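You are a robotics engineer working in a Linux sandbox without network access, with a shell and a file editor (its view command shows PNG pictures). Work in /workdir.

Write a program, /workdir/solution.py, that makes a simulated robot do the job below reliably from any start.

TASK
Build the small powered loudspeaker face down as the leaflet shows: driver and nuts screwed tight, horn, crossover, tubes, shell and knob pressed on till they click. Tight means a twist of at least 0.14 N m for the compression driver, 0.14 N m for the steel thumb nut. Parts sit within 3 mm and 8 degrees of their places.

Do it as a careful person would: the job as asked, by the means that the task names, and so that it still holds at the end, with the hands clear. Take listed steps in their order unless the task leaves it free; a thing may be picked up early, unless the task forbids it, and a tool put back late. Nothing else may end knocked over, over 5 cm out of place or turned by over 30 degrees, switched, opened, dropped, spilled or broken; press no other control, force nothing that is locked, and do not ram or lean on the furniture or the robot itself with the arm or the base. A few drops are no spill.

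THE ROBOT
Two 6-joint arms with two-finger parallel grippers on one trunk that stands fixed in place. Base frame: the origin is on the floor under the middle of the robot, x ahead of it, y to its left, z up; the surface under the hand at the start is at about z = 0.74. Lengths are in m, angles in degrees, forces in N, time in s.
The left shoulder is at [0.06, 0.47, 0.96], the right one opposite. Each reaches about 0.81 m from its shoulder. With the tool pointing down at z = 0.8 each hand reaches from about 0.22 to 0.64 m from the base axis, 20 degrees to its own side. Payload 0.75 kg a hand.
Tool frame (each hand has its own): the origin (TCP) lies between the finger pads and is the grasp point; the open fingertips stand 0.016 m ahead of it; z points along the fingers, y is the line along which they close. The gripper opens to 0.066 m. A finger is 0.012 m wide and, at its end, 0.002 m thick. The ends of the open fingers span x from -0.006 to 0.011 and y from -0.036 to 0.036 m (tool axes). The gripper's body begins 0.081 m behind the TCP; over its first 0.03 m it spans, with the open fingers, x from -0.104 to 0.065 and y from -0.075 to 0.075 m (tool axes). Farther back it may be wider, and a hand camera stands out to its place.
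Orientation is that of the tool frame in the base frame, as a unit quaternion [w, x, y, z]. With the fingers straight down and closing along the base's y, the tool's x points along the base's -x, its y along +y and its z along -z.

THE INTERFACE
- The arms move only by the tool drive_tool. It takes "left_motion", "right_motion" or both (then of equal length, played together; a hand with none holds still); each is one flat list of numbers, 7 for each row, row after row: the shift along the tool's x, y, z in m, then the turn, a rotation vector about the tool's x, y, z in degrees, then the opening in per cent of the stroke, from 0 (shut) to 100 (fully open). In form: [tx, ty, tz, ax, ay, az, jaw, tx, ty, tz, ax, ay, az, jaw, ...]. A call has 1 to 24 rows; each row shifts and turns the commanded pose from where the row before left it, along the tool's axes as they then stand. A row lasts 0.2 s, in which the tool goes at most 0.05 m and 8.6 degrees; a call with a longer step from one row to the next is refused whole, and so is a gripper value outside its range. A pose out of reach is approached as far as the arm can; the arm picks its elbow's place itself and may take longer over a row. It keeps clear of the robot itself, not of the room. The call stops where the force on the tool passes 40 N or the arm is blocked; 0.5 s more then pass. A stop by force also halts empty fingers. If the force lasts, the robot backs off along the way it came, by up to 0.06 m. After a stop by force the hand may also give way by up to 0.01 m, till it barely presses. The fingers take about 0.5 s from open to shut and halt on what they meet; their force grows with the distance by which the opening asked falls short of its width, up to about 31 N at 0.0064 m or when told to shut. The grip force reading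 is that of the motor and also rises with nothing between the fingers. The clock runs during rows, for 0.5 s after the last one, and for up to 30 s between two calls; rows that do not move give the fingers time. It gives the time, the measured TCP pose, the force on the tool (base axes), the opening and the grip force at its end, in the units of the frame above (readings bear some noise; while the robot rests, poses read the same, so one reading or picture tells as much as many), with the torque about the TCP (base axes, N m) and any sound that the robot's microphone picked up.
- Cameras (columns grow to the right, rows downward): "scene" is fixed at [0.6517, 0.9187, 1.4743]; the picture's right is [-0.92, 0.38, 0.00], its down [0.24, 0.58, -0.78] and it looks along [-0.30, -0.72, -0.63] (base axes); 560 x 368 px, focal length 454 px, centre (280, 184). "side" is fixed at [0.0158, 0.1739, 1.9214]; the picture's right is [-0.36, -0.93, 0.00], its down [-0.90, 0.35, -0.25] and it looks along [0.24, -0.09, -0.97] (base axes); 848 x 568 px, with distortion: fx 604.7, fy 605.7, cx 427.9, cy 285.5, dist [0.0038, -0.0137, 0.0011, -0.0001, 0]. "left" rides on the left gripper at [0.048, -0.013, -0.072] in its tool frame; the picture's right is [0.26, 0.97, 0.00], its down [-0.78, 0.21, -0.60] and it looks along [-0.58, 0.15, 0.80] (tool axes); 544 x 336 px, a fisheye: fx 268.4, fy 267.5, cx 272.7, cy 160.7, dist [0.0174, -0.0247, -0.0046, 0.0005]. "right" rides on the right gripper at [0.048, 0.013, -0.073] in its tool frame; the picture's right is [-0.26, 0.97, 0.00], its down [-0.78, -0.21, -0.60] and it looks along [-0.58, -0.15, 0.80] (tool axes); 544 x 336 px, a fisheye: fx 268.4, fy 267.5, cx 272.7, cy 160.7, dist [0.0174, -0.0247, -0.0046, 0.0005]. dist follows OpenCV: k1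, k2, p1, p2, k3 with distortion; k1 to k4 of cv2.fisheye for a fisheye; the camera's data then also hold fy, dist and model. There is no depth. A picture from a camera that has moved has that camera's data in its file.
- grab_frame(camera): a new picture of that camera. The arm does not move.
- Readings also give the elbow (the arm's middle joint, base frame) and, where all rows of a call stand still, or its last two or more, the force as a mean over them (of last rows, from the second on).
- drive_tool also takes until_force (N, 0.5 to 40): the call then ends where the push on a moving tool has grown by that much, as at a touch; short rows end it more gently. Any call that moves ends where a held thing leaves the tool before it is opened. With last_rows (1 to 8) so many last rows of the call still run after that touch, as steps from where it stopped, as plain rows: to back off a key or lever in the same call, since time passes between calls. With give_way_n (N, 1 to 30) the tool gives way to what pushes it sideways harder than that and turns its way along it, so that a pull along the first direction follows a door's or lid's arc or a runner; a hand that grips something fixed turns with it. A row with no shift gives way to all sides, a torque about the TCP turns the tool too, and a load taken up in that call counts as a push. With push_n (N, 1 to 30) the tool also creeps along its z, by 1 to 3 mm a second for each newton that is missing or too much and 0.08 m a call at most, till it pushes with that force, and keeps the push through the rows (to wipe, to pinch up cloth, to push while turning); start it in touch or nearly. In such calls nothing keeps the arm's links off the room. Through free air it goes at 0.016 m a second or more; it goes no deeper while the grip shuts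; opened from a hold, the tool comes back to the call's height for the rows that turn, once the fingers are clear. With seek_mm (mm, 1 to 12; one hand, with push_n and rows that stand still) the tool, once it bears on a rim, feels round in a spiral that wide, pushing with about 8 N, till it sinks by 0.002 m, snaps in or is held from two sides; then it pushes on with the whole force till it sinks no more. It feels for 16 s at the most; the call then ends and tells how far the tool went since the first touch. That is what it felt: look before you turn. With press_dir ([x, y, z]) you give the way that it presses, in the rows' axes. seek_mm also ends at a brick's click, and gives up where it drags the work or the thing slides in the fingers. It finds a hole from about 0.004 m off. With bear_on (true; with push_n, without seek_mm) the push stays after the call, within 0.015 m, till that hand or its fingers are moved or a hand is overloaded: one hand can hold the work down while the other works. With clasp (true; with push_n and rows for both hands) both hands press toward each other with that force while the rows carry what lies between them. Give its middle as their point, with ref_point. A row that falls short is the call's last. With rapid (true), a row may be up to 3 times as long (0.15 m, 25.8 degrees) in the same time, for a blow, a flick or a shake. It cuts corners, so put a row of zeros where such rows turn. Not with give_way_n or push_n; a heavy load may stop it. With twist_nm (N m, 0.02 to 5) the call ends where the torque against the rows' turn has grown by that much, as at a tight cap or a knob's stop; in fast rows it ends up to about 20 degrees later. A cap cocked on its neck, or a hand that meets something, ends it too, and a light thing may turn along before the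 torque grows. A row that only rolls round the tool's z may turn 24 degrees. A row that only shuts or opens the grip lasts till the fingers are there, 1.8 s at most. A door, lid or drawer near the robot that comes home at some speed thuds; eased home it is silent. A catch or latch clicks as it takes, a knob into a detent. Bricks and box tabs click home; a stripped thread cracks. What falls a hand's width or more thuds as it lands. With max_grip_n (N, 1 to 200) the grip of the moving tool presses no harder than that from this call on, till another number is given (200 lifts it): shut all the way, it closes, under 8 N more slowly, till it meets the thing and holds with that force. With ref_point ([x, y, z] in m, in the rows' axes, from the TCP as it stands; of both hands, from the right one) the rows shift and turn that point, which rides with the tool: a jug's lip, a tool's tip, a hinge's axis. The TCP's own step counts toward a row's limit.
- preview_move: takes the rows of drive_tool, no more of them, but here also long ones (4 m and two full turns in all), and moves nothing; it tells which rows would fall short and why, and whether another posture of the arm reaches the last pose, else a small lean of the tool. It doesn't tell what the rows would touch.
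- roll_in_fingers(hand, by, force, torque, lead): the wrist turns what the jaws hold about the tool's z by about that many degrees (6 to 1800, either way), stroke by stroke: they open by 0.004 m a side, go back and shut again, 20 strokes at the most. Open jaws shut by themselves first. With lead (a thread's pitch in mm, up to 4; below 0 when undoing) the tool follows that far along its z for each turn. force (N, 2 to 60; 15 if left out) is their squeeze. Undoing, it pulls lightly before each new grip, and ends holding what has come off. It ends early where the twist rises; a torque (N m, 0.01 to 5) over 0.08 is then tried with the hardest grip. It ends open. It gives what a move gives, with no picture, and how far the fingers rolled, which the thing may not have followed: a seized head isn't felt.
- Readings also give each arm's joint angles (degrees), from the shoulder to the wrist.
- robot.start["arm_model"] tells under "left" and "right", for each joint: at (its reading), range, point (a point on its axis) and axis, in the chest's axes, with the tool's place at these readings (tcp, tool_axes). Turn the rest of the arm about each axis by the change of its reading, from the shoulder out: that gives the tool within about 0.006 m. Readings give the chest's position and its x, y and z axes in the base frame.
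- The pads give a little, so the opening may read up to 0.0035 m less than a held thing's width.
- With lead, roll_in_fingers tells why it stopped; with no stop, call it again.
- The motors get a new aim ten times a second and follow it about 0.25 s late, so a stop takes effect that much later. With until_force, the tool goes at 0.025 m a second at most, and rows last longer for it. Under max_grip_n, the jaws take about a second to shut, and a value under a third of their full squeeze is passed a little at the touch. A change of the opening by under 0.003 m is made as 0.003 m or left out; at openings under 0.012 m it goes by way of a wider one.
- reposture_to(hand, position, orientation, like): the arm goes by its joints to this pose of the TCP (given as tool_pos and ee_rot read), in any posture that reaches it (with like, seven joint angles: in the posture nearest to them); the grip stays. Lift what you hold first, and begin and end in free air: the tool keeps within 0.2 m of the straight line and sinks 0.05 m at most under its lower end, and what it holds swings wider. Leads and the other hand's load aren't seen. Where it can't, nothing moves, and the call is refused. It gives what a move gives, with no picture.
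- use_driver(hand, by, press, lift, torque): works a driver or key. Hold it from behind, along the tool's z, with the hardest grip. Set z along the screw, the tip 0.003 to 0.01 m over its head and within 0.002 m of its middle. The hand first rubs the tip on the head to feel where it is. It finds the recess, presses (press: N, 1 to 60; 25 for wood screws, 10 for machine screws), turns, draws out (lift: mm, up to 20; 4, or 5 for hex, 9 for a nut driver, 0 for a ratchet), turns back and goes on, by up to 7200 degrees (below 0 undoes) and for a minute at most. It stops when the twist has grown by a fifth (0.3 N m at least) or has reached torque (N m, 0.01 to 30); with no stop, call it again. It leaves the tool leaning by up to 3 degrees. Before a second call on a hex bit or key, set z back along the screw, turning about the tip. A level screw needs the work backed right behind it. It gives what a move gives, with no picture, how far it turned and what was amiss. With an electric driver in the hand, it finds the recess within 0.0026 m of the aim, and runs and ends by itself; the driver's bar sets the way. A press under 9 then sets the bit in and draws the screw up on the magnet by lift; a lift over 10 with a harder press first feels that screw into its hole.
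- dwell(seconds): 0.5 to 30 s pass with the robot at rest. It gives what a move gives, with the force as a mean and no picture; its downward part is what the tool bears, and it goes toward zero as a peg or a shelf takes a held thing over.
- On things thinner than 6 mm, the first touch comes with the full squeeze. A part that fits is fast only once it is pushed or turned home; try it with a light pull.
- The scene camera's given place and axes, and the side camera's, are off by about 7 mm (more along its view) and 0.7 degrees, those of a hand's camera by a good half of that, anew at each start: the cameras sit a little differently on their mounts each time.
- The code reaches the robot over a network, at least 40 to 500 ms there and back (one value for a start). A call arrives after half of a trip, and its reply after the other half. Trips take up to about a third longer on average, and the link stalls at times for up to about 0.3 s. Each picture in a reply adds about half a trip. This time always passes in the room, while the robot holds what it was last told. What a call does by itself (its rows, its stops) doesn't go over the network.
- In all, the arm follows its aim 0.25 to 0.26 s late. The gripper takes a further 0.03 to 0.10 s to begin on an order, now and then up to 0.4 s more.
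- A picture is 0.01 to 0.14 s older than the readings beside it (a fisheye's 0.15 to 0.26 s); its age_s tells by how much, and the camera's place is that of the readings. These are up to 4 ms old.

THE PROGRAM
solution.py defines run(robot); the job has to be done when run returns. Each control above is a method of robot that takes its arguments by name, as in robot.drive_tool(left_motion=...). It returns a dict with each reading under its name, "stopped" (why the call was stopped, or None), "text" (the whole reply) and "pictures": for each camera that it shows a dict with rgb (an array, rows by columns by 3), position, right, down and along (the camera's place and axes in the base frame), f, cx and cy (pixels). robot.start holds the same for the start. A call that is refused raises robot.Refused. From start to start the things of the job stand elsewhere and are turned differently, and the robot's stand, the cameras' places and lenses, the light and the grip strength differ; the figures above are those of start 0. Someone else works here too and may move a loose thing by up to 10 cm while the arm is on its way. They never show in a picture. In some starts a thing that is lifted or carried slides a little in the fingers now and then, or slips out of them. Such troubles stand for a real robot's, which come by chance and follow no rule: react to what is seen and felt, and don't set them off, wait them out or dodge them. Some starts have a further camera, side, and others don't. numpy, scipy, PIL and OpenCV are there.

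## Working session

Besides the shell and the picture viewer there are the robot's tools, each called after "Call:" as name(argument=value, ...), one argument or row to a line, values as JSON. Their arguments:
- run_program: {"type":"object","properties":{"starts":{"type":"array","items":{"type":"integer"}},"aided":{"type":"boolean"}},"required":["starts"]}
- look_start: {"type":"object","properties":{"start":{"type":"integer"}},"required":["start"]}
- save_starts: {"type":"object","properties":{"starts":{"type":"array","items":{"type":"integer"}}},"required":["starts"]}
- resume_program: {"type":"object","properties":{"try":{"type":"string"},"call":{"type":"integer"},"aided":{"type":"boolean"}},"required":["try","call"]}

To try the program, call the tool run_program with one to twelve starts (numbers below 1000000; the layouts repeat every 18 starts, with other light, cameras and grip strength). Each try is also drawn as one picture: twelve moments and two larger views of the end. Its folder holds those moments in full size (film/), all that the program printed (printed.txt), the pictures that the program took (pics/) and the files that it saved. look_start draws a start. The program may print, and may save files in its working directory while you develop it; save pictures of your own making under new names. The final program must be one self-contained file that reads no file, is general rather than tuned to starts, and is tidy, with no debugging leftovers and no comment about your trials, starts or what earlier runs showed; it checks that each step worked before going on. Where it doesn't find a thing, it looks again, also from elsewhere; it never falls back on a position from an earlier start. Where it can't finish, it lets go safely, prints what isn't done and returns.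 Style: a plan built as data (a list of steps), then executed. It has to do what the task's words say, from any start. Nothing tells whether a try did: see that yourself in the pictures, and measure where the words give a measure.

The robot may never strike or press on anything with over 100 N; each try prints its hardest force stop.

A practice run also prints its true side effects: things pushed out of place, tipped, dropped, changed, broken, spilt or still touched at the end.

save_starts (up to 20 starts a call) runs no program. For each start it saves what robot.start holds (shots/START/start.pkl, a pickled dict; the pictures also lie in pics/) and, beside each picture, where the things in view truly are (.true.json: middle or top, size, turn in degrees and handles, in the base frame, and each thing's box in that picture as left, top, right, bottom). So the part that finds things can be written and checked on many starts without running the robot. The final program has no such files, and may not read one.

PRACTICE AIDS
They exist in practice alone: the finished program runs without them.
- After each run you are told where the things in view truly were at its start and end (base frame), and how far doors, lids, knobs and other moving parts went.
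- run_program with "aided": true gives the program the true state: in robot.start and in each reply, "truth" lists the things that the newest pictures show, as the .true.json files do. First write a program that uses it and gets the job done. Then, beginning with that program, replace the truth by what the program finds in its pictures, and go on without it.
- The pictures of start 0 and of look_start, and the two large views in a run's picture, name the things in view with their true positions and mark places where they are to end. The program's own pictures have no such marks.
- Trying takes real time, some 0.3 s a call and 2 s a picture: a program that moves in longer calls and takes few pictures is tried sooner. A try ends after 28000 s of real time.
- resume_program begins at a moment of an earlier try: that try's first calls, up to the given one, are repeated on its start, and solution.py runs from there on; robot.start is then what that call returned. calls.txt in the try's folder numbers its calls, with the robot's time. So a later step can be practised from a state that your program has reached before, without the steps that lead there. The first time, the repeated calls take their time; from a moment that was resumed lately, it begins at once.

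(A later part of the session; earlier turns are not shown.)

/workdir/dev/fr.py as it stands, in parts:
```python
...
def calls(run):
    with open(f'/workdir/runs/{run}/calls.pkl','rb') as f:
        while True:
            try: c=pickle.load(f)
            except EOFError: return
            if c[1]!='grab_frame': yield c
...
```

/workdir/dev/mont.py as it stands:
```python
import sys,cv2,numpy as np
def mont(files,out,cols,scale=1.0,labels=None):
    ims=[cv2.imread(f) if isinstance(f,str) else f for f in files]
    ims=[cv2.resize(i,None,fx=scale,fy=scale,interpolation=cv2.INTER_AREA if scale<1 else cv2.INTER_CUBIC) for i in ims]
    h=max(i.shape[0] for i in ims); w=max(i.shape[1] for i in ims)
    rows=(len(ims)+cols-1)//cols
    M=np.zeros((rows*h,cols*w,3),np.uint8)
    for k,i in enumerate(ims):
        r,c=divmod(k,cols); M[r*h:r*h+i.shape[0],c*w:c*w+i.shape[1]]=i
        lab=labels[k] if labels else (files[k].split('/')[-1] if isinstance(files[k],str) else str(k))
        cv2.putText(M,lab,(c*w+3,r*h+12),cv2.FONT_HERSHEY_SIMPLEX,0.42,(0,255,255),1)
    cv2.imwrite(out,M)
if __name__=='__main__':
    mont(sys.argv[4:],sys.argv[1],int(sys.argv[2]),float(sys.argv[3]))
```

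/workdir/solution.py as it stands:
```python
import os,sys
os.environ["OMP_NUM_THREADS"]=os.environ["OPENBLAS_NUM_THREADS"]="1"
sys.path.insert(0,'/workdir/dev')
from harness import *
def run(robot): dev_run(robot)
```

```bash
cd /workdir
cd dev; time python3 fz.py 2 0 36 108 2>&1 | tail -8; cd ..; python3 dev/build.py; free -m; cat dev/header.txt
```

```text
36 0 ok 29s | wooR8/8> horR0/0> nutR0/0> ~bafL0/0 wooR16/16 nutL48/48 (l330) [drop nut (212.5,77.6,740.0) yaw -127.2 tilt 0.0] [move nut (324.8,314.3,740.0) yaw 60.9 tilt 0.0] nutL16/16 (l319) croR24/24 horR0/0 driR0/0 (r319) tubR10/10> tubR42/48 tubR48/42> tubR50/40 tubR42/48> tubR0/0 sheL0/0 ampR16/16 [move nut (388.3,321.6,740.0) yaw 60.9 tilt 0.0] nutL0/0 (l329) nutR0/0 (r319) knoL16/16
0 0 ok 37s | horR0/0> nutR0/0> knoL0/0> ~bafL0/0 wooR32/32 nutL40/40 (l330) nutL8/8 (l319) croR32/32 horR0/0 driR0/0 (r329) tubR42/48 tubR48/42> [move tube (450.5,-272.1,753.3) yaw 119.8 tilt 90.0] tubR10/10> [drop tube (265.4,-200.9,753.3) yaw 5.8 tilt 90.0] tubR42/48 [move tube (216.5,-157.0,753.3) yaw 5.8 tilt 90.0] tubR42/48> tubR0/0 nutL8/8> sheL0/0 ampR24/24 nutL0/0 (l320) nutR8/8 (r329) knoL8/8
108 0 ok 42s | [move horn (244.8,4.8,740.0) yaw 92.2 tilt 0.0] wooR8/8> ~bafL0/0 wooR32/32 nutL48/48 (l330) nutL8/8 (l329) croR24/24 horR0/0 driR8/8 (r329) [move tube (285.9,-214.1,753.0) yaw 56.7 tilt 90.0] tubR42/48> tubR16/16 tubR48/42> tubR42/48> tubR16/16 tubR42/48 tubR40/50> tubR42/48 nutL8/8> sheL0/0 ampR24/24 nutL0/0 (l319) nutR24/24 (r319) knoL16/16
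2551 lines
               total        used        free      shared  buff/cache   available
Mem:            3984         440        2872          13         950        3544
Swap:              0           0           0
"""Builds the small powered loudspeaker face down, as its leaflet shows.

The job is the list PLAN. The hand cameras find the parts; edge models of the parts, fitted to every picture, keep one
estimate of where the parts and the hands truly are. A planner picks the arm, the grip and the stopovers for each step,
and each step is checked by sight, by its click or by its twist before the next one begins.
"""
real	1m12.784s
user	1m47.154s
sys	0m1.127s
```

Call:
run_program(
  starts=[112,113,114,115,116,117,118,119],
)

```text
start 112: the program ran to its end; ended at 1948 s after 1116 calls; force stops 0; side effects: none; picture: runs/025_start112/film.png
truly, at the start (base frame, m): speaker baffle middle [0.49, 0.13, 0.759], turned -90.0 degrees; woofer middle [0.545, -0.112, 0.768], turned -79.0 degrees; amplifier plate middle [0.536, -0.322, 0.756], turned 165.0 degrees; tweeter horn middle [0.412, -0.101, 0.762], turned 14.0 degrees; compression driver middle [0.289, -0.094, 0.754], turned -97.0 degrees; crossover board middle [0.379, -0.273, 0.75], turned 20.0 degrees; red port tube middle [0.298, -0.251, 0.753], turned 78.0 degrees; red port tube middle [0.333, -0.404, 0.753], turned 46.0 degrees; rear shell middle [0.474, 0.511, 0.795], turned 77.0 degrees; steel thumb nut middle [0.337, 0.278, 0.751], turned -114.0 degrees; steel thumb nut middle [0.304, 0.091, 0.751], turned 121.0 degrees; steel thumb nut middle [0.345, -0.066, 0.751], turned 89.0 degrees; steel thumb nut middle [0.285, -0.162, 0.751], turned -6.0 degrees; yellow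 volume knob middle [0.356, 0.15, 0.748], turned -1.0 degrees
truly, at the end (base frame, m): speaker baffle middle [0.396, 0.038, 0.759], turned -71.0 degrees; woofer middle [0.374, 0.103, 0.788], turned 109.0 degrees; amplifier plate middle [0.396, 0.037, 0.859], turned -71.0 degrees; tweeter horn middle [0.424, -0.046, 0.783], turned 109.0 degrees; compression driver middle [0.424, -0.046, 0.81], turned 150.0 degrees; crossover board middle [0.404, 0.015, 0.775], turned 109.0 degrees; red port tube middle [0.368, -0.078, 0.788], turned -173.0 degrees; red port tube middle [0.489, -0.036, 0.788], turned 126.0 degrees; rear shell middle [0.401, 0.023, 0.815], turned -71.0 degrees; steel thumb nut middle [0.437, 0.071, 0.775], turned 162.0 degrees; steel thumb nut middle [0.371, 0.11, 0.868], turned -122.0 degrees; steel thumb nut middle [0.421, -0.035, 0.868], turned 166.0 degrees; steel thumb nut middle [0.311, 0.133, 0.775], turned 75.0 degrees; yellow volume knob middle [0.433, 0.012, 0.868], turned 59.0 degrees
truly, parts that move: bench power supply amps knob turns from 0 (shut) to 270 (open) degrees: 0 at the start, 0 to 0 on the way, 0 at the end; bench power supply volts knob turns from 0 (shut) to 270 (open) degrees: 0 at the start, 0 to 0 on the way, 0 at the end; power button slides from 0 (shut) to 2 (open) mm: -0 at the start, -0 to -0 on the way, -0 at the end
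woofer: the woofer slipped out of the fingers
volume knob: the knob does not click
The loudspeaker is built.

start 113: the program ran to its end; ended at 2049 s after 1123 calls; force stops 0; side effects: none; picture: runs/025_start113/film.png
truly, at the start (base frame, m): speaker baffle middle [0.608, 0.085, 0.759], turned -95.0 degrees; woofer middle [0.639, -0.161, 0.768], turned -84.0 degrees; amplifier plate middle [0.7, -0.375, 0.756], turned 146.0 degrees; tweeter horn middle [0.506, -0.206, 0.762], turned -80.0 degrees; compression driver middle [0.505, -0.304, 0.754], turned -114.0 degrees; crossover board middle [0.521, -0.412, 0.75], turned -97.0 degrees; red port tube middle [0.433, -0.041, 0.753], turned 121.0 degrees; red port tube middle [0.507, -0.478, 0.753], turned 64.0 degrees; rear shell middle [0.574, 0.462, 0.795], turned -94.0 degrees; steel thumb nut middle [0.403, 0.111, 0.751], turned -34.0 degrees; steel thumb nut middle [0.471, 0.101, 0.751], turned 177.0 degrees; steel thumb nut middle [0.454, 0.198, 0.751], turned 131.0 degrees; steel thumb nut middle [0.391, 0.159, 0.751], turned -140.0 degrees; yellow volume knob middle [0.481, -0.127, 0.748], turned 63.0 degrees
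truly, at the end (base frame, m): speaker baffle middle [0.41, 0.054, 0.759], turned -83.0 degrees; woofer middle [0.401, 0.12, 0.788], turned -83.0 degrees; amplifier plate middle [0.411, 0.054, 0.859], turned -82.0 degrees; tweeter horn middle [0.421, -0.034, 0.783], turned -83.0 degrees; compression driver middle [0.421, -0.034, 0.81], turned -107.0 degrees; crossover board middle [0.413, 0.03, 0.775], turned 98.0 degrees; red port tube middle [0.36, -0.054, 0.788], turned 44.0 degrees; red port tube middle [0.486, -0.037, 0.788], turned -143.0 degrees; rear shell middle [0.412, 0.039, 0.815], turned -82.0 degrees; steel thumb nut middle [0.4, 0.13, 0.868], turned 53.0 degrees; steel thumb nut middle [0.42, -0.023, 0.868], turned 179.0 degrees; steel thumb nut middle [0.345, 0.164, 0.775], turned 78.0 degrees; steel thumb nut middle [0.457, 0.078, 0.775], turned -59.0 degrees; yellow volume knob middle [0.441, 0.022, 0.868], turned 11.0 degrees
truly, parts that move: bench power supply amps knob turns from 0 (shut) to 270 (open) degrees: 0 at the start, 0 to 0 on the way, 0 at the end; bench power supply volts knob turns from 0 (shut) to 270 (open) degrees: 0 at the start, 0 to 0 on the way, 0 at the end; power button slides from 0 (shut) to 2 (open) mm: -0 at the start, -0 to -0 on the way, -0 at the end
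woofer: the nut slipped out of the fingers
horn: the horn slipped out of the fingers
The loudspeaker is built.

start 114: the program ran to its end; ended at 1864 s after 996 calls; force stops 0; side effects: none; picture: runs/025_start114/film.png
truly, at the start (base frame, m): speaker baffle middle [0.49, 0.13, 0.759], turned -90.0 degrees; woofer middle [0.544, -0.11, 0.768], turned -100.0 degrees; amplifier plate middle [0.632, -0.335, 0.756], turned 102.0 degrees; tweeter horn middle [0.409, -0.131, 0.762], turned -90.0 degrees; compression driver middle [0.308, -0.141, 0.754], turned 44.0 degrees; crossover board middle [0.411, -0.229, 0.75], turned -99.0 degrees; red port tube middle [0.342, -0.037, 0.753], turned 87.0 degrees; red port tube middle [0.418, -0.323, 0.753], turned 85.0 degrees; rear shell middle [0.492, 0.517, 0.795], turned 65.0 degrees; steel thumb nut middle [0.288, 0.213, 0.751], turned -173.0 degrees; steel thumb nut middle [0.307, 0.164, 0.751], turned -101.0 degrees; steel thumb nut middle [0.267, 0.167, 0.751], turned -97.0 degrees; steel thumb nut middle [0.295, 0.119, 0.751], turned -179.0 degrees; yellow volume knob middle [0.314, 0.063, 0.748], turned -28.0 degrees; leaflet middle [0.79, 0.228, 0.873], turned -88.0 degrees
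truly, at the end (base frame, m): speaker baffle middle [0.37, -0.032, 0.759], turned -111.0 degrees; woofer middle [0.396, 0.031, 0.788], turned -111.0 degrees; amplifier plate middle [0.37, -0.031, 0.859], turned -111.0 degrees; tweeter horn middle [0.338, -0.114, 0.783], turned -111.0 degrees; compression driver middle [0.338, -0.114, 0.81], turned -5.0 degrees; crossover board middle [0.362, -0.055, 0.775], turned 69.0 degrees; red port tube middle [0.394, -0.149, 0.788], turned -113.0 degrees; red port tube middle [0.274, -0.102, 0.788], turned -90.0 degrees; rear shell middle [0.365, -0.046, 0.815], turned -111.0 degrees; steel thumb nut middle [0.342, -0.104, 0.868], turned -119.0 degrees; steel thumb nut middle [0.367, 0.096, 0.775], turned 167.0 degrees; steel thumb nut middle [0.423, -0.034, 0.775], turned -47.0 degrees; steel thumb nut middle [0.398, 0.039, 0.868], turned 66.0 degrees; yellow volume knob middle [0.382, -0.074, 0.868], turned -124.0 degrees
truly, parts that move: bench power supply amps knob turns from 0 (shut) to 270 (open) degrees: 0 at the start, 0 to 0 on the way, 0 at the end; bench power supply volts knob turns from 0 (shut) to 270 (open) degrees: 0 at the start, 0 to 0 on the way, 0 at the end; power button slides from 0 (shut) to 2 (open) mm: -0 at the start, -0 to -0 on the way, -0 at the end
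crossover: the crossover is not where it was
The loudspeaker is built.

start 115: the program ran to its end; ended at 2617 s after 1236 calls; force stops 0; side effects: none; picture: runs/025_start115/film.png
truly, at the start (base frame, m): speaker baffle middle [0.552, 0.135, 0.759], turned -96.0 degrees; woofer middle [0.605, -0.106, 0.768], turned -92.0 degrees; amplifier plate middle [0.602, -0.35, 0.756], turned 130.0 degrees; tweeter horn middle [0.46, -0.092, 0.762], turned 101.0 degrees; compression driver middle [0.323, 0.082, 0.754], turned -116.0 degrees; crossover board middle [0.412, -0.23, 0.75], turned -171.0 degrees; red port tube middle [0.358, -0.085, 0.753], turned 163.0 degrees; red port tube middle [0.401, -0.003, 0.753], turned -19.0 degrees; rear shell middle [0.441, 0.48, 0.795], turned -79.0 degrees; steel thumb nut middle [0.396, 0.081, 0.751], turned -64.0 degrees; steel thumb nut middle [0.409, 0.162, 0.751], turned -57.0 degrees; steel thumb nut middle [0.408, 0.204, 0.751], turned 6.0 degrees; steel thumb nut middle [0.343, 0.259, 0.751], turned -28.0 degrees; yellow volume knob middle [0.334, -0.147, 0.748], turned 97.0 degrees
truly, at the end (base frame, m): speaker baffle middle [0.381, 0.08, 0.759], turned -91.0 degrees; woofer middle [0.382, 0.147, 0.788], turned -91.0 degrees; amplifier plate middle [0.382, 0.081, 0.859], turned -91.0 degrees; tweeter horn middle [0.38, -0.008, 0.783], turned 89.0 degrees; compression driver middle [0.38, -0.008, 0.81], turned 113.0 degrees; crossover board middle [0.381, 0.056, 0.775], turned 89.0 degrees; red port tube middle [0.444, -0.021, 0.788], turned -141.0 degrees; red port tube middle [0.316, -0.019, 0.788], turned 21.0 degrees; rear shell middle [0.381, 0.065, 0.815], turned -91.0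 degrees; steel thumb nut middle [0.382, 0.157, 0.868], turned 63.0 degrees; steel thumb nut middle [0.432, 0.097, 0.775], turned 39.0 degrees; steel thumb nut middle [0.38, 0.003, 0.868], turned -31.0 degrees; yellow volume knob middle [0.408, 0.044, 0.868], turned 36.0 degrees
truly, parts that move: bench power supply amps knob turns from 0 (shut) to 270 (open) degrees: 0 at the start, 0 to 0 on the way, 0 at the end; bench power supply volts knob turns from 0 (shut) to 270 (open) degrees: 0 at the start, 0 to 0 on the way, 0 at the end; power button slides from 0 (shut) to 2 (open) mm: -0 at the start, -0 to -0 on the way, -0 at the end
woofer: the baffle is not where it was
first woofer nut: the nut slipped out of the fingers
compression driver: the driver slipped out of the fingers
The loudspeaker is built.

start 116: the program ran to its end; ended at 1997 s after 1135 calls; force stops 0; side effects: none; picture: runs/025_start116/film.png
truly, at the start (base frame, m): speaker baffle middle [0.421, 0.038, 0.759], turned -85.0 degrees; woofer middle [0.523, -0.196, 0.768], turned -83.0 degrees; amplifier plate middle [0.579, -0.429, 0.756], turned -178.0 degrees; tweeter horn middle [0.371, -0.174, 0.762], turned 83.0 degrees; compression driver middle [0.278, -0.223, 0.754], turned -90.0 degrees; crossover board middle [0.337, -0.469, 0.75], turned -53.0 degrees; red port tube middle [0.376, -0.27, 0.753], turned -17.0 degrees; red port tube middle [0.253, -0.337, 0.753], turned -144.0 degrees; rear shell middle [0.472, 0.475, 0.795], turned 72.0 degrees; steel thumb nut middle [0.412, 0.246, 0.751], turned 126.0 degrees; steel thumb nut middle [0.275, 0.128, 0.751], turned -107.0 degrees; steel thumb nut middle [0.275, -0.117, 0.751], turned -29.0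 degrees; steel thumb nut middle [0.258, -0.024, 0.751], turned 64.0 degrees; yellow volume knob middle [0.244, 0.076, 0.748], turned 172.0 degrees
truly, at the end (base frame, m): speaker baffle middle [0.38, 0.052, 0.759], turned -73.0 degrees; woofer middle [0.361, 0.117, 0.788], turned 16.0 degrees; amplifier plate middle [0.381, 0.053, 0.859], turned -74.0 degrees; tweeter horn middle [0.405, -0.032, 0.783], turned 107.0 degrees; compression driver middle [0.405, -0.032, 0.81], turned -56.0 degrees; crossover board middle [0.387, 0.029, 0.775], turned 107.0 degrees; red port tube middle [0.47, -0.025, 0.788], turned -165.0 degrees; red port tube middle [0.347, -0.062, 0.788], turned -177.0 degrees; rear shell middle [0.385, 0.038, 0.815], turned -73.0 degrees; steel thumb nut middle [0.299, 0.151, 0.775], turned -61.0 degrees; steel thumb nut middle [0.358, 0.126, 0.868], turned 77.0 degrees; steel thumb nut middle [0.402, -0.022, 0.868], turned -115.0 degrees; steel thumb nut middle [0.423, 0.084, 0.775], turned 131.0 degrees; yellow volume knob middle [0.416, 0.026, 0.868], turned 8.0 degrees
truly, parts that move: bench power supply amps knob turns from 0 (shut) to 270 (open) degrees: 0 at the start, 0 to 0 on the way, 0 at the end; bench power supply volts knob turns from 0 (shut) to 270 (open) degrees: 0 at the start, 0 to 0 on the way, 0 at the end; power button slides from 0 (shut) to 2 (open) mm: -0 at the start, -0 to -0 on the way, -0 at the end
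first port tube: the tube does not click
second port tube: the tube does not click
amplifier plate: the amplifier slipped out of the fingers
The loudspeaker is built.

start 117: the program ran to its end; ended at 2803 s after 1585 calls; force stops 0; side effects: none; picture: runs/025_start117/film.png
truly, at the start (base frame, m): speaker baffle middle [0.509, 0.124, 0.759], turned -94.0 degrees; woofer middle [0.6, -0.11, 0.768], turned -87.0 degrees; amplifier plate middle [0.648, -0.294, 0.756], turned -142.0 degrees; tweeter horn middle [0.408, -0.087, 0.762], turned -98.0 degrees; compression driver middle [0.34, 0.082, 0.754], turned -120.0 degrees; crossover board middle [0.451, -0.347, 0.75], turned -68.0 degrees; red port tube middle [0.45, -0.243, 0.753], turned -145.0 degrees; red port tube middle [0.359, -0.186, 0.753], turned 28.0 degrees; rear shell middle [0.566, 0.518, 0.795], turned -8.0 degrees; steel thumb nut middle [0.313, -0.096, 0.751], turned 54.0 degrees; steel thumb nut middle [0.378, 0.368, 0.751], turned -150.0 degrees; steel thumb nut middle [0.668, 0.138, 0.751], turned 50.0 degrees; steel thumb nut middle [0.352, 0.159, 0.751], turned 45.0 degrees; yellow volume knob middle [0.355, 0.215, 0.748], turned -123.0 degrees
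truly, at the end (base frame, m): speaker baffle middle [0.373, -0.047, 0.759], turned -95.0 degrees; woofer middle [0.379, 0.021, 0.788], turned -95.0 degrees; amplifier plate middle [0.374, -0.046, 0.859], turned -95.0 degrees; tweeter horn middle [0.365, -0.134, 0.783], turned 84.0 degrees; compression driver middle [0.365, -0.134, 0.81], turned -95.0 degrees; crossover board middle [0.371, -0.071, 0.775], turned 85.0 degrees; red port tube middle [0.428, -0.152, 0.788], turned -54.0 degrees; rear shell middle [0.372, -0.062, 0.815], turned -95.0 degrees; steel thumb nut middle [0.366, -0.123, 0.868], turned 21.0 degrees; steel thumb nut middle [0.334, 0.075, 0.775], turned -121.0 degrees; steel thumb nut middle [0.425, -0.033, 0.775], turned -30.0 degrees; steel thumb nut middle [0.38, 0.03, 0.868], turned 46.0 degrees; yellow volume knob middle [0.396, -0.085, 0.868], turned -23.0 degrees
truly, parts that move: bench power supply amps knob turns from 0 (shut) to 270 (open) degrees: 0 at the start, 0 to 0 on the way, 0 at the end; bench power supply volts knob turns from 0 (shut) to 270 (open) degrees: 0 at the start, 0 to 0 on the way, 0 at the end; power button slides from 0 (shut) to 2 (open) mm: -0 at the start, -0 to -0 on the way, -0 at the end
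woofer: the woofer is not where it was
second woofer nut: the hand has no room to turn the nut
first port tube: the tube does not click
first port tube: the tube slipped out of the fingers
first port tube: the tube does not click
second port tube: the tube does not click
rear shell: the shell slipped out of the fingers
The loudspeaker is built.

start 118: the program ran to its end; ended at 2317 s after 1270 calls; force stops 0; side effects: none; picture: runs/025_start118/film.png
truly, at the start (base frame, m): speaker baffle middle [0.47, 0.097, 0.759], turned -87.0 degrees; woofer middle [0.489, -0.158, 0.768], turned -101.0 degrees; amplifier plate middle [0.497, -0.357, 0.756], turned 133.0 degrees; tweeter horn middle [0.298, -0.143, 0.762], turned -81.0 degrees; compression driver middle [0.323, 0.091, 0.754], turned 85.0 degrees; crossover board middle [0.283, -0.366, 0.75], turned -151.0 degrees; red port tube middle [0.295, -0.058, 0.753], turned -134.0 degrees; red port tube middle [0.267, -0.235, 0.753], turned -76.0 degrees; rear shell middle [0.471, 0.463, 0.795], turned -89.0 degrees; steel thumb nut middle [0.331, 0.164, 0.751], turned 27.0 degrees; steel thumb nut middle [0.275, 0.026, 0.751], turned -6.0 degrees; steel thumb nut middle [0.237, 0.03, 0.751], turned -93.0 degrees; steel thumb nut middle [0.319, 0.229, 0.751], turned 135.0 degrees; yellow volume knob middle [0.263, 0.136, 0.748], turned 157.0 degrees
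truly, at the end (base frame, m): speaker baffle middle [0.407, 0.032, 0.759], turned -68.0 degrees; woofer middle [0.382, 0.095, 0.788], turned -68.0 degrees; amplifier plate middle [0.408, 0.034, 0.859], turned -68.0 degrees; tweeter horn middle [0.441, -0.049, 0.783], turned 112.0 degrees; compression driver middle [0.441, -0.049, 0.81], turned 46.0 degrees; crossover board middle [0.416, 0.01, 0.775], turned 112.0 degrees; red port tube middle [0.504, -0.036, 0.788], turned 178.0 degrees; red port tube middle [0.386, -0.084, 0.788], turned 51.0 degrees; rear shell middle [0.413, 0.019, 0.815], turned -68.0 degrees; steel thumb nut middle [0.378, 0.104, 0.868], turned -84.0 degrees; steel thumb nut middle [0.316, 0.123, 0.775], turned -52.0 degrees; steel thumb nut middle [0.436, -0.039, 0.868], turned -142.0 degrees; steel thumb nut middle [0.447, 0.068, 0.775], turned -22.0 degrees; yellow volume knob middle [0.445, 0.01, 0.868], turned 104.0 degrees
truly, parts that move: bench power supply amps knob turns from 0 (shut) to 270 (open) degrees: 0 at the start, 0 to 0 on the way, 0 at the end; bench power supply volts knob turns from 0 (shut) to 270 (open) degrees: 0 at the start, 0 to 0 on the way, 0 at the end; power button slides from 0 (shut) to 2 (open) mm: -0 at the start, -0 to -0 on the way, -0 at the end
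first port tube: the tube does not click
second port tube: the tube does not click
The loudspeaker is built.

start 119: the program ran to its end; ended at 1836 s after 1019 calls; force stops 0; side effects: none; picture: runs/025_start119/film.png
truly, at the start (base frame, m): speaker baffle middle [0.445, 0.045, 0.759], turned -100.0 degrees; woofer middle [0.487, -0.248, 0.768], turned 23.0 degrees; amplifier plate middle [0.535, -0.466, 0.756], turned -148.0 degrees; tweeter horn middle [0.343, -0.194, 0.762], turned 19.0 degrees; compression driver middle [0.265, -0.295, 0.754], turned -4.0 degrees; crossover board middle [0.298, -0.433, 0.75], turned 114.0 degrees; red port tube middle [0.275, -0.032, 0.753], turned -105.0 degrees; red port tube middle [0.252, -0.204, 0.753], turned -36.0 degrees; rear shell middle [0.419, 0.396, 0.795], turned -8.0 degrees; steel thumb nut middle [0.237, 0.055, 0.751], turned -35.0 degrees; steel thumb nut middle [0.231, 0.12, 0.751], turned -99.0 degrees; steel thumb nut middle [0.277, 0.131, 0.751], turned -128.0 degrees; steel thumb nut middle [0.369, -0.309, 0.751], turned 44.0 degrees; yellow volume knob middle [0.278, -0.081, 0.748], turned 163.0 degrees
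truly, at the end (base frame, m): speaker baffle middle [0.399, 0.043, 0.759], turned -81.0 degrees; woofer middle [0.389, 0.111, 0.788], turned -171.0 degrees; amplifier plate middle [0.4, 0.044, 0.859], turned -81.0 degrees; tweeter horn middle [0.413, -0.044, 0.783], turned 99.0 degrees; compression driver middle [0.413, -0.044, 0.81], turned 53.0 degrees; crossover board middle [0.403, 0.019, 0.775], turned -81.0 degrees; red port tube middle [0.351, -0.066, 0.788], turned 38.0 degrees; red port tube middle [0.478, -0.046, 0.788], turned -157.0 degrees; rear shell middle [0.401, 0.028, 0.815], turned -81.0 degrees; steel thumb nut middle [0.387, 0.119, 0.868], turned -52.0 degrees; steel thumb nut middle [0.446, 0.069, 0.775], turned -83.0 degrees; steel thumb nut middle [0.331, 0.152, 0.775], turned 78.0 degrees; steel thumb nut middle [0.411, -0.033, 0.868], turned -178.0 degrees; yellow volume knob middle [0.431, 0.012, 0.868], turned -144.0 degrees
truly, parts that move: bench power supply amps knob turns from 0 (shut) to 270 (open) degrees: 0 at the start, 0 to 0 on the way, 0 at the end; bench power supply volts knob turns from 0 (shut) to 270 (open) degrees: 0 at the start, 0 to 0 on the way, 0 at the end; power button slides from 0 (shut) to 2 (open) mm: -0 at the start, -0 to -0 on the way, -0 at the end
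first port tube: the tube does not click
The loudspeaker is built.
```

View /workdir/runs/025_start117/film.png

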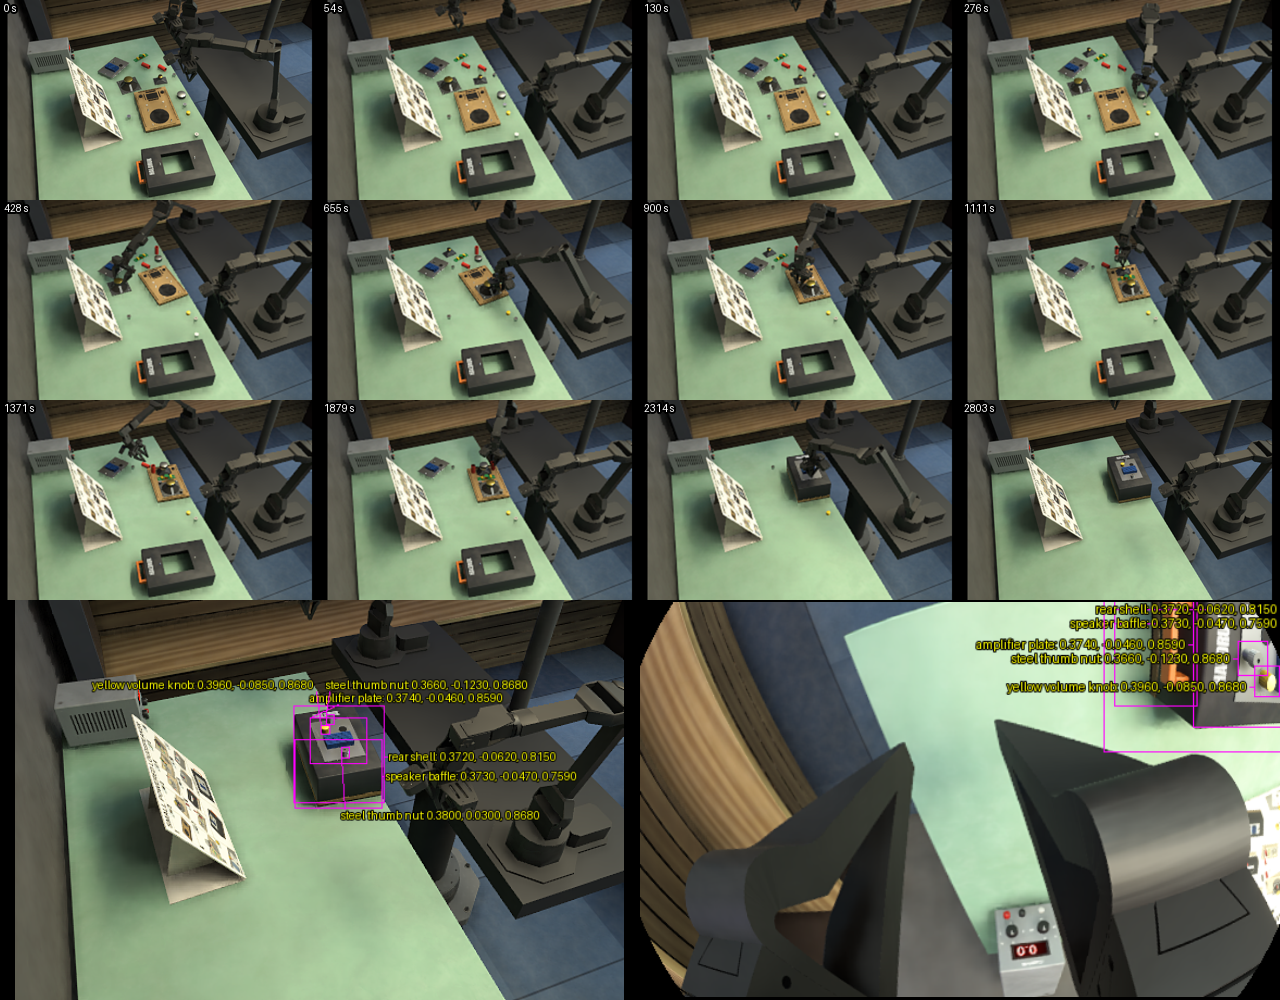

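```bash
cd /workdir; cp solution.py old/solution_025.py; cp -r src old/src_025; ls runs/025_start117; ls runs/025_start117/film runs/025_start117/pics | head -30; head -20 runs/025_start117/calls.txt | cut -c1-200; grep -c snap runs/025_start*/calls.txt
```

```text
calls.txt
film
film.png
pics
printed.txt
solution.py
runs/025_start117/film:
00_0s.png
01_54s.png
02_130s.png
03_276s.png
04_428s.png
05_655s.png
06_900s.png
07_1111s.png
08_1371s.png
09_1879s.png
10_2314s.png
11_2803s.png

runs/025_start117/pics:
000_left.json
000_left.png
000_right.json
000_right.png
000_scene.json
000_scene.png
000_side.json
000_side.png
005_left.json
005_left.png
007_left.json
007_left.png
010_left.json
010_left.png
012_left.json
1 3.8 s drive_tool
2 9.3 s drive_tool
3 10.5 s drive_tool
4 10.6 s grab_frame
5 13.9 s drive_tool
6 14.1 s grab_frame
7 17.1 s drive_tool
8 17.2 s grab_frame
9 19.9 s drive_tool
10 20.1 s grab_frame
11 22.9 s drive_tool
12 23.0 s grab_frame
13 25.9 s drive_tool
14 26.0 s grab_frame
15 30.0 s drive_tool
16 35.4 s drive_tool
17 36.3 s drive_tool
18 36.4 s grab_frame
19 42.0 s drive_tool
20 43.2 s drive_tool
runs/025_start112/calls.txt:0
runs/025_start113/calls.txt:0
runs/025_start114/calls.txt:0
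runs/025_start115/calls.txt:0
runs/025_start116/calls.txt:0
runs/025_start117/calls.txt:0
runs/025_start118/calls.txt:0
runs/025_start119/calls.txt:0
```

```bash
cd /workdir; python3 - <<'E'
import glob,re
t=[float(l.split()[1]) for l in open('runs/025_start117/calls.txt') if 'grab_frame' in l]
ps=[f for f in sorted(glob.glob('runs/025_start117/pics/*.png'),key=lambda f:int(re.findall(r'/(\d+)_',f.split('pics')[1])[0])) if '/000_' not in f]
print(len(t),len(ps))
sel=[p for a,p in zip(t,ps) if 1990<a<2230]
print(len(sel)); open('/tmp/sel','w').write(' '.join(sel[::2][:20]))
E
python3 dev/mont.py view/a.png 5 0.6 $(cat /tmp/sel)
```

```text
435 435
48
```

View /workdir/view/a.png

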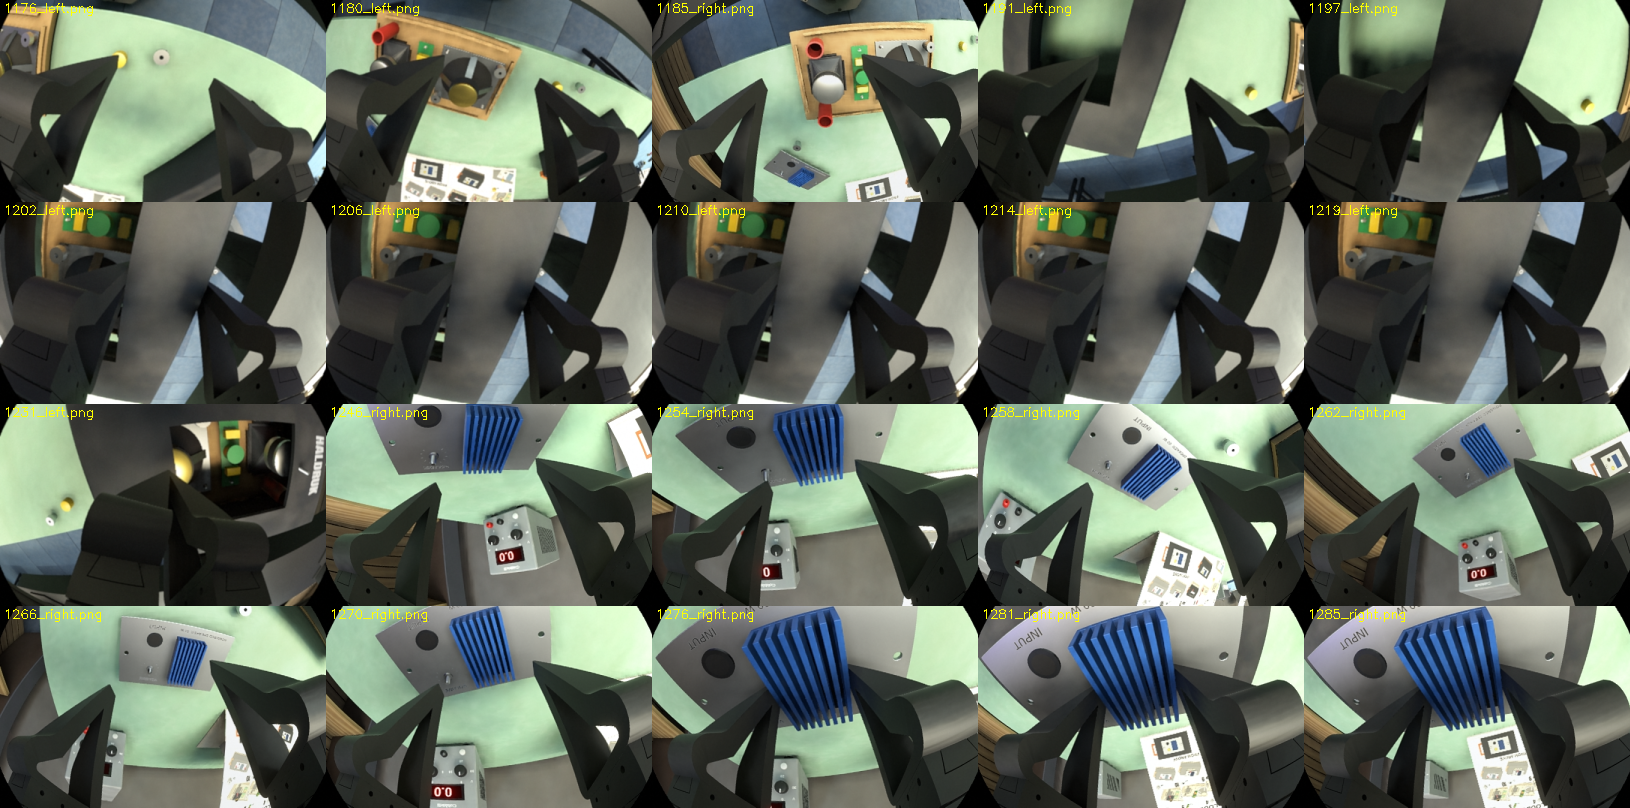

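```bash
cd /workdir/dev; cat fz.py; cat p4.py; cat ../src/ia_survey.py
```

```text
"""fz.py procs first last | fz.py 1 seed.. : planner fuzz (noise, moved things, drops, tube flips)"""
import os; os.environ["OMP_NUM_THREADS"]=os.environ["OPENBLAS_NUM_THREADS"]="1"
from p4 import *
import io,contextlib
def fuzz(seed,show=False):
    rng=np.random.default_rng(seed); s=seed%18; w=load_found(27 if s==9 else s); out=[]
    def jog(T,mm,deg): return slid(T,np.array([[*rng.normal(0,mm*MM,2),rng.normal(0,deg)]]))[0]
    for t in w.things: t.put(None,jog(t.pose(),2,1.5),ON_TABLE)
    ev={int(rng.integers(0,22)):'move',int(rng.integers(0,22)):'drop',int(rng.integers(0,22)):'move'}; n=[0]; bad={t for t in w.things if t.kind=='tube' and rng.random()<.6}
    def tl(T): return '%.0f'%angle_between(-T[:3,2],UP)
    def fits(t,T,gap):
        free=w.room.free(w.room.relief(t)); p=apply(T,t.shape.skin(.005)); return free[cells_of(p)].min()>gap
    def event(leg):
        t=leg.thing; kind=ev.get(n[0]); n[0]+=1; T=t.pose()
        if not kind or apply(T,t.shape.corners)[:,2].min()>TABLE+.004: return
        for _ in range(200):
            if kind=='move':
                a=rng.uniform(0,7); d=rng.uniform(.04,.1); P=pose((d*np.cos(a),d*np.sin(a),0))@T; gap=.008
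            else:
                gap=.003; u=rng.random()
                if t.handling.turns==ROUND and t.kind!='driver':
                    P=flat_pose(*(T[:2,3]+rng.normal(0,.03,2)),TABLE,rng.uniform(0,360))@resting(t.shape,90 if u<.6 or t.kind=='tube' else 0 if u<.85 else 180)
                else: P=jog(T,12,12)
            if fits(t,P,gap):
                t.put(None,P,ON_TABLE); out.append(f'[{kind} {t.kind} {fmt(P)}]'); raise Trouble(kind)
    def carry(leg,tag=''):
        if leg.thing.kind!='baffle': event(leg)
        out.append(f"{tag}{leg.thing.kind[:3]}{leg.arm.hand[0].upper()}{tl(leg.thing.pose()@leg.twin@leg.grip)}/{tl(leg.goal@leg.grip)}{'' if leg.last else '>'}"); leg.thing.put(None,jog(leg.goal,*((3,2) if tag else (1,1))),ON_TABLE); w.cur=leg.thing
    def seat(arm,step,site):
        t=w.cur; t.put(w.part(step.base),site,SEATED); w.placed[step]=t; w.sites[step]=site; w.progress[step]=Progress(); w.arms[0].clicks+=t not in bad; bad.discard(t)
        w.baffle.put(None,jog(w.baffle.pose(),1,.4),ON_TABLE)
    def screw(step):
        a,y,sp=w.planner.stroke(w.placed[step]); out.append(f'({a and a.hand[0]}{sp:.0f})')
        if sp<50: w.restation(PLAN[PLAN.index(step):]); raise Trouble('no room to turn')
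    def press_on(step):
        if step.kind=='shell': pass
    nop=lambda *a:None
    w.carry,w.seat,w.drag,w.screw,w.inspect,w.press_on=carry,seat,lambda leg:carry(leg,'~'),screw,nop,nop; t0=time.process_time()
    def persist(action,steps):
        same=0
        for attempt in range(TRIES):
            before=len(out)
            try: return action(steps)
            except Trouble as e:
                last=e; same=same+1 if len(out)==before else 0
                if str(e) not in('move','drop','the tube does not click'): out.append(f'!{e}!')
                if same==2: break
        raise Trouble(f'{steps[0].name}: {last}')
    res='ok'
    try:
        persist(w.restation,PLAN)
        for i,st in enumerate(PLAN):
            persist(w.fit,PLAN[i:])
            if st.kind=='shell' and all(np.isinf(min(w.planner.poke(a,apply(w.placed[st].pose(),np.array(p)*MM),0)[1] for a in w.arms)) for p in st.click.points): out.append('!nopoke!')
    except Trouble as e:
        res='FAIL '+str(e); show_room(w.room,f'/tmp/fz{seed}.png'); del w.carry,w.seat,w.drag,w.screw,w.inspect,w.press_on; pickle.dump(w,open(f'/tmp/fz{seed}.pkl','wb'))
    except Exception:
        import traceback; res='CRASH '+traceback.format_exc()[-400:]
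    print(seed,s,res,'%.0fs'%(time.process_time()-t0),'|',' '.join(out),flush=True)
if __name__=='__main__':
    from multiprocessing import Pool
    a=sys.argv[2:]; seeds=range(int(a[0]),int(a[2])) if len(a)==3 and a[1]=='to' else list(map(int,a))
    Pool(int(sys.argv[1]),maxtasksperchild=4).map(fuzz,seeds,1)
"""dry run of the planner on the surveyed layouts"""
from harness import *
import harness; harness.log=lambda *a:None
def load_found(s):
    w=pickle.load(open(f'/tmp/found{s}.pkl','rb')); tr=start_truth(s)
    for t in w.things:
        i=min((i for i,(k,T) in enumerate(tr) if k==t.kind),key=lambda i:norm(tr[i][1][:3,3]-t.pose()[:3,3])); t.put(None,tr.pop(i)[1],ON_TABLE); t.handling=HANDLING[t.kind]
    w.progress={}; return w
def dry(s):
    w=load_found(s); out=[]; ims=[]
    def tl(T): return '%.0f'%angle_between(-T[:3,2],UP)
    def carry(leg,tag=''):
        out.append(f"{tag}{leg.thing.kind[:3]}{leg.arm.hand[0].upper()}{tl(leg.thing.pose()@leg.twin@leg.grip)}/{tl(leg.goal@leg.grip)}{'' if leg.last else '>'}"); leg.thing.put(None,leg.goal,ON_TABLE); w.cur=leg.thing
    def seat(arm,step,site): w.cur.put(w.part(step.base),site,SEATED); w.placed[step]=w.cur; w.sites[step]=site; w.progress[step]=Progress(); w.arms[0].clicks+=1
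    def screw(step):
        a,y,sp=w.planner.stroke(w.placed[step]); out.append(f'({a and a.hand[0]}{sp:.0f})')
    nop=lambda *a:None
    w.carry,w.seat,w.drag,w.screw,w.inspect=carry,seat,lambda leg:carry(leg,'~'),screw,nop; t0=time.time()
    try:
        w.restation(PLAN); ims.append(show_room(w.room))
        for i,st in enumerate(PLAN):
            w.fit(PLAN[i:])
            if st.kind=='shell':
                out.append('poke'+'/'.join('%.0f'%min(w.planner.poke(a,apply(w.placed[st].pose(),np.array(p)*MM),0)[1] for a in w.arms) for p in st.click.points))
    except Trouble as e: out.append('FAIL '+str(e)); ims=[show_room(w.room)]; del w.carry,w.seat,w.drag,w.screw,w.inspect; pickle.dump(w,open(f'/tmp/w{s}.pkl','wb'))
    print(s,'%.0fs'%(time.time()-t0),' '.join(out),flush=True); return ims
if __name__=='__main__':
    from multiprocessing import Pool
    mont(sum(Pool(2).map(dry,list(map(int,sys.argv[1:])) or range(18),1),[]),'/workdir/view/a.png',4,.6)
# ---------------------------------------------------------------- finding things

# Log of red and of blue over green, less those of the table, and their spreads.
HUES = {
    "table": (0, 0, 0.04, 0.04), "neutral": (0.16, 0.14, 0.06, 0.06), "wood": (0.37, -0.21, 0.07, 0.07),
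    "yellow": (0.27, -0.6, 0.1, 0.22), "red": (1.0, 0, 0.28, 0.1), "orange": (0.68, -0.39, 0.13, 0.15),
    "blue": (-0.32, 0.65, 0.17, 0.17), "green": (-0.38, -0.25, 0.18, 0.1),
}
LOOKS = [*HUES, "dark", "drab", "as expected", "not drab"]
ALIKE = {"brass": "yellow", "copper": "yellow", "black": "dark", "shell": "drab", "finger": "dark"}
LOOK_OF = np.array([LOOKS.index(ALIKE.get(m, m if m in HUES else "neutral")) for m in MATERIALS])
DRAB, EXPECTED, NOT_DRAB = range(len(LOOKS) - 3, len(LOOKS))
PLOT, LAYER, BORDER, FAR_ABOVE = 4 * MM, 6 * MM, 56, 20.0
PLOTS = np.stack(np.meshgrid(np.arange(0.16, 0.9, PLOT), np.arange(-0.78, 0.78, PLOT), indexing="ij"), -1)


def looks_of(picture):
    """How far each square of four pixels has each look, and whether it tells anything."""
    rgb, usable = (cv2.resize(image, None, fx=0.5, fy=0.5, interpolation=cv2.INTER_AREA)
                   for image in (picture.smooth, picture.usable))
    logs = np.log(rgb + 8)
    hue, light, burnt = logs[..., ::2] - logs[..., 1:2], logs.max(-1), rgb.max(-1) > 250
    greenish = (np.abs(hue + (0.19, 0.15)) < (0.12, 0.11)).all(-1) & (light > np.percentile(light, 90) - 0.7)
    clean = greenish & ~burnt
    hue = hue - (np.median(hue[clean], 0) if clean.sum() > 120 else (-0.18, -0.15))
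    mat = (greenish | burnt).astype(np.float32) + 1e-4
    level = cv2.blur(cv2.blur(light * mat, (31, 31)), (31, 31)) / cv2.blur(cv2.blur(mat, (31, 31)), (31, 31))
    odds = np.stack([(1 + (np.square((hue[..., 0] - r) / dr) + np.square((hue[..., 1] - b) / db)) / 4) ** -3
                     / np.sqrt(dr * db) for r, b, dr, db in HUES.values()], -1)
    dark = 1 / (1 + np.exp(np.minimum((light - level + 0.65) / 0.12, 20)))
    odds[..., 0] *= 1 - dark
    odds /= odds.sum(-1, keepdims=True)
    looks = np.dstack([odds, dark, np.maximum(odds[..., 1], dark)]).astype(np.float32)
    return looks, ~(burnt & (level > np.log(245))) & (usable > 0)


def template(bodies):
    """Groups of points on the top of bodies and round them, each with its look and its weight."""
    span = int(max(np.abs(apply(place, shape.corners)[:, :2]).max() for shape, place in bodies) / PLOT) + 4
    flat = (np.indices((2 * span + 1,) * 2).reshape(2, -1).T - span) * PLOT
    rays = unit(np.c_[flat, np.full(len(flat), -FAR_ABOVE)])
    depth, material, _ = cast_all([(shape, lifted(place, -FAR_ABOVE)) for shape, place in bodies], rays)
    inside = np.isfinite(depth)
    top = np.where(inside, FAR_ABOVE + depth * rays[:, 2], -1).astype(np.float32)
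    beside = cv2.dilate(top.reshape(2 * span + 1, -1), np.ones((5, 5))).ravel()
    chance, groups, ring = np.random.default_rng(0), [], ~inside & (beside > -1)

    def add(look, chosen, heights, count, weight):
        groups.append((look, chance.permutation(np.c_[flat, heights][chosen])[:count], weight))

    for look in np.unique(LOOK_OF[material[inside]]):
        chosen = inside & (LOOK_OF[material] == look)
        if chosen.sum() > max(5, 0.015 * inside.sum()):
            add(look, chosen, top, 100 if look == DRAB else 40, 1.0)
    if top.max() > 0.08:
        add(NOT_DRAB, ring, beside, 100, 1.0)
        return groups
    for quarter in range(4):
        chosen = ring & (flat @ about("z", 90 * quarter)[:2, :2] >= 0).all(1)
        add(EXPECTED, chosen, 0 * beside, 15, 0.11)
        add(EXPECTED, chosen, beside, 15, 0.11)
    return groups


def placed(bodies, place):
    return [(shape, place @ own) for shape, own in bodies]


class Survey:
    """Pictures from known places, laid over each other on level planes above the table."""

    def __init__(self, pictures, things):
        self.pictures, self.things, self.layers, self.evidence = pictures, things, {}, []
        for picture in pictures:
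            looks, telling = looks_of(picture)
            rows, columns = np.indices(telling.shape) * 2 + 0.5
            rays = picture.rays(np.stack([columns, rows], -1).reshape(-1, 2))
            material = cast_all(self.known(picture), rays)[1].reshape(rows.shape)
            telling &= cv2.dilate((material == MATERIALS.index("finger")).astype(np.uint8), np.ones((5, 5))) == 0
            expected = np.take_along_axis(looks, LOOK_OF[material][..., None], -1)
            evidence = np.dstack([looks * (1 - expected * (material > 0)[..., None]), expected, np.ones_like(expected)])
            self.evidence.append((evidence * telling[..., None]).astype(np.float32))

    def known(self, picture):
        return picture.fingers + placed([(thing.shape, thing.pose()) for thing in self.things], inverse(picture.pose))

    def layer(self, number):
        """The share of each look at each plot, so many layers over the table."""
        if number not in self.layers:
            total = np.zeros((*PLOTS.shape[:2], len(LOOKS)), np.float32)
            points = np.dstack([PLOTS, np.full(PLOTS.shape[:2], TABLE + number * LAYER)])
            for picture, evidence in zip(self.pictures, self.evidence):
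                seen = apply(inverse(picture.pose), points)
                weight = (0.35 ** 2 / np.square(seen).sum(-1, keepdims=True)) ** 1.5
                pixels = picture.project(seen).astype(np.float32) / 2 - 0.25
                total += cv2.remap(evidence, pixels, None, cv2.INTER_LINEAR) * weight
            shares = (total + 0.1 * 0.02) / (total[..., -1:] + 0.02)
            shares[..., DRAB] **= 4
            shares[..., NOT_DRAB] = 1 - shares[..., DRAB]
            self.layers[number] = np.pad(shares.transpose(2, 0, 1), ((0, 0), (BORDER, BORDER), (BORDER, BORDER)))
        return self.layers[number]

    def scores(self, groups, place):
        """How well a template fits, at each plot, when it is turned and raised by a pose."""
        product = np.ones(PLOTS.shape[:2], np.float32)
        for look, points, weight in groups:
            offsets = np.rint(apply(place, points) / (PLOT, PLOT, LAYER)).astype(int)
            share = sum(self.layer(k)[look, BORDER + i:, BORDER + j:][:len(product), :product.shape[1]]
                        for i, j, k in offsets) / len(offsets)
            product *= (0.1 + 0.9 * share) ** weight
        return product ** (1 / sum(group[2] for group in groups))

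    def guesses(self, bodies, rest, floor=0.0, allowed=True):
        """The likeliest poses of bodies with their scores, best first; a rest is a pose with its distinct yaws."""
        (place, yaws), groups = rest, template(placed(bodies, rest[0]))
        scores = np.array([self.scores(groups, flat_pose(0, 0, floor, yaw)) for yaw in yaws])
        best = (scores.max(0) * allowed).astype(np.float32)
        peaks = map(tuple, np.argwhere((best >= cv2.dilate(best, np.ones((7, 7)))) & (best > 0.3)))
        return [(float(best[i, j]), flat_pose(*PLOTS[i, j], TABLE + floor, yaws[scores[:, i, j].argmax()]) @ place)
                for i, j in sorted(peaks, key=lambda peak: -best[peak])[:8]]

    def score(self, bodies, place):
        i, j = np.maximum(np.rint((place[:2, 3] - PLOTS[0, 0]) / PLOT).astype(int), 1)
        groups = template(placed(bodies, pose((0, 0, place[2, 3] - TABLE), place[:3, :3])))
        return float(self.scores(groups, np.eye(4))[i - 1:i + 2, j - 1:j + 2].max(initial=0))

    def confirm(self, bodies, place):
        """Fits bodies to the pictures that show most of them; gives the share of their edges shown, and their pose."""
        pivot, views, steps, supports = pose(place[:3, 3]), [], [], []
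        doubt = 3 + 15 * bodies[0][0].size

        def moved(step):
            return pivot @ nudge(step) @ inverse(pivot) @ place

        for picture in self.pictures:
            others = self.known(picture)
            edges = [Edges(picture, *body, others, 8) for body in placed(bodies, inverse(picture.pose) @ place)]
            views.append((sum(e.weight.sum() for e in edges), picture, others))
        views.sort(key=lambda view: -view[0])
        for weight, picture, others in views[:4]:
            fit = Fit(picture, lambda step: placed(bodies, inverse(picture.pose) @ moved(step)), others,
                      np.diag(spread_of((doubt, doubt, 1.5), (1, 1, 5)) ** 2), 3.0)
            if weight > 0.4 * views[0][0] and fit.settle():
                steps.append(fit.values * (1, 1, 0, 0, 0, 1))
                supports.append(fit.support())
        if not steps:
            return 0.0, place
        return float(np.mean(sorted(supports)[-3:])), moved(np.average(steps, 0, np.square(supports) + 1e-6))

    def chart(self, room):
        """Marks the table top in the room, and as tall all that is on it and is no part of the job."""
        plots = ((np.dstack(np.indices(CELLS)) * CELL + CORNER - PLOTS[0, 0]) / PLOT + BORDER)[..., ::-1]
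        table, expected = (cv2.remap(self.layer(0)[look], plots.astype(np.float32), None, cv2.INTER_LINEAR)
                           for look in (0, EXPECTED))
        table = cv2.morphologyEx((table > 0.6).astype(np.uint8), cv2.MORPH_OPEN, disc(0.02))
        top = cv2.fillConvexPoly(np.zeros_like(table), cv2.convexHull(cv2.findNonZero(table)), 1)
        parts = np.zeros_like(table)
        for thing in self.things:
            cells = np.stack(cells_of(apply(thing.pose(), thing.shape.corners))[::-1], 1)
            cv2.fillConvexPoly(parts, cv2.convexHull(cells.astype(np.int32)), 1)
        strange = np.maximum.accumulate(top, 0) & (expected < 0.4) & (cv2.dilate(parts, disc(0.02)) == 0)
        strange = cv2.morphologyEx(strange.astype(np.uint8), cv2.MORPH_OPEN, disc(0.02)) > 0
        room.furnish((top > 0) & ~strange, np.where(strange, TALL, TABLE))
```

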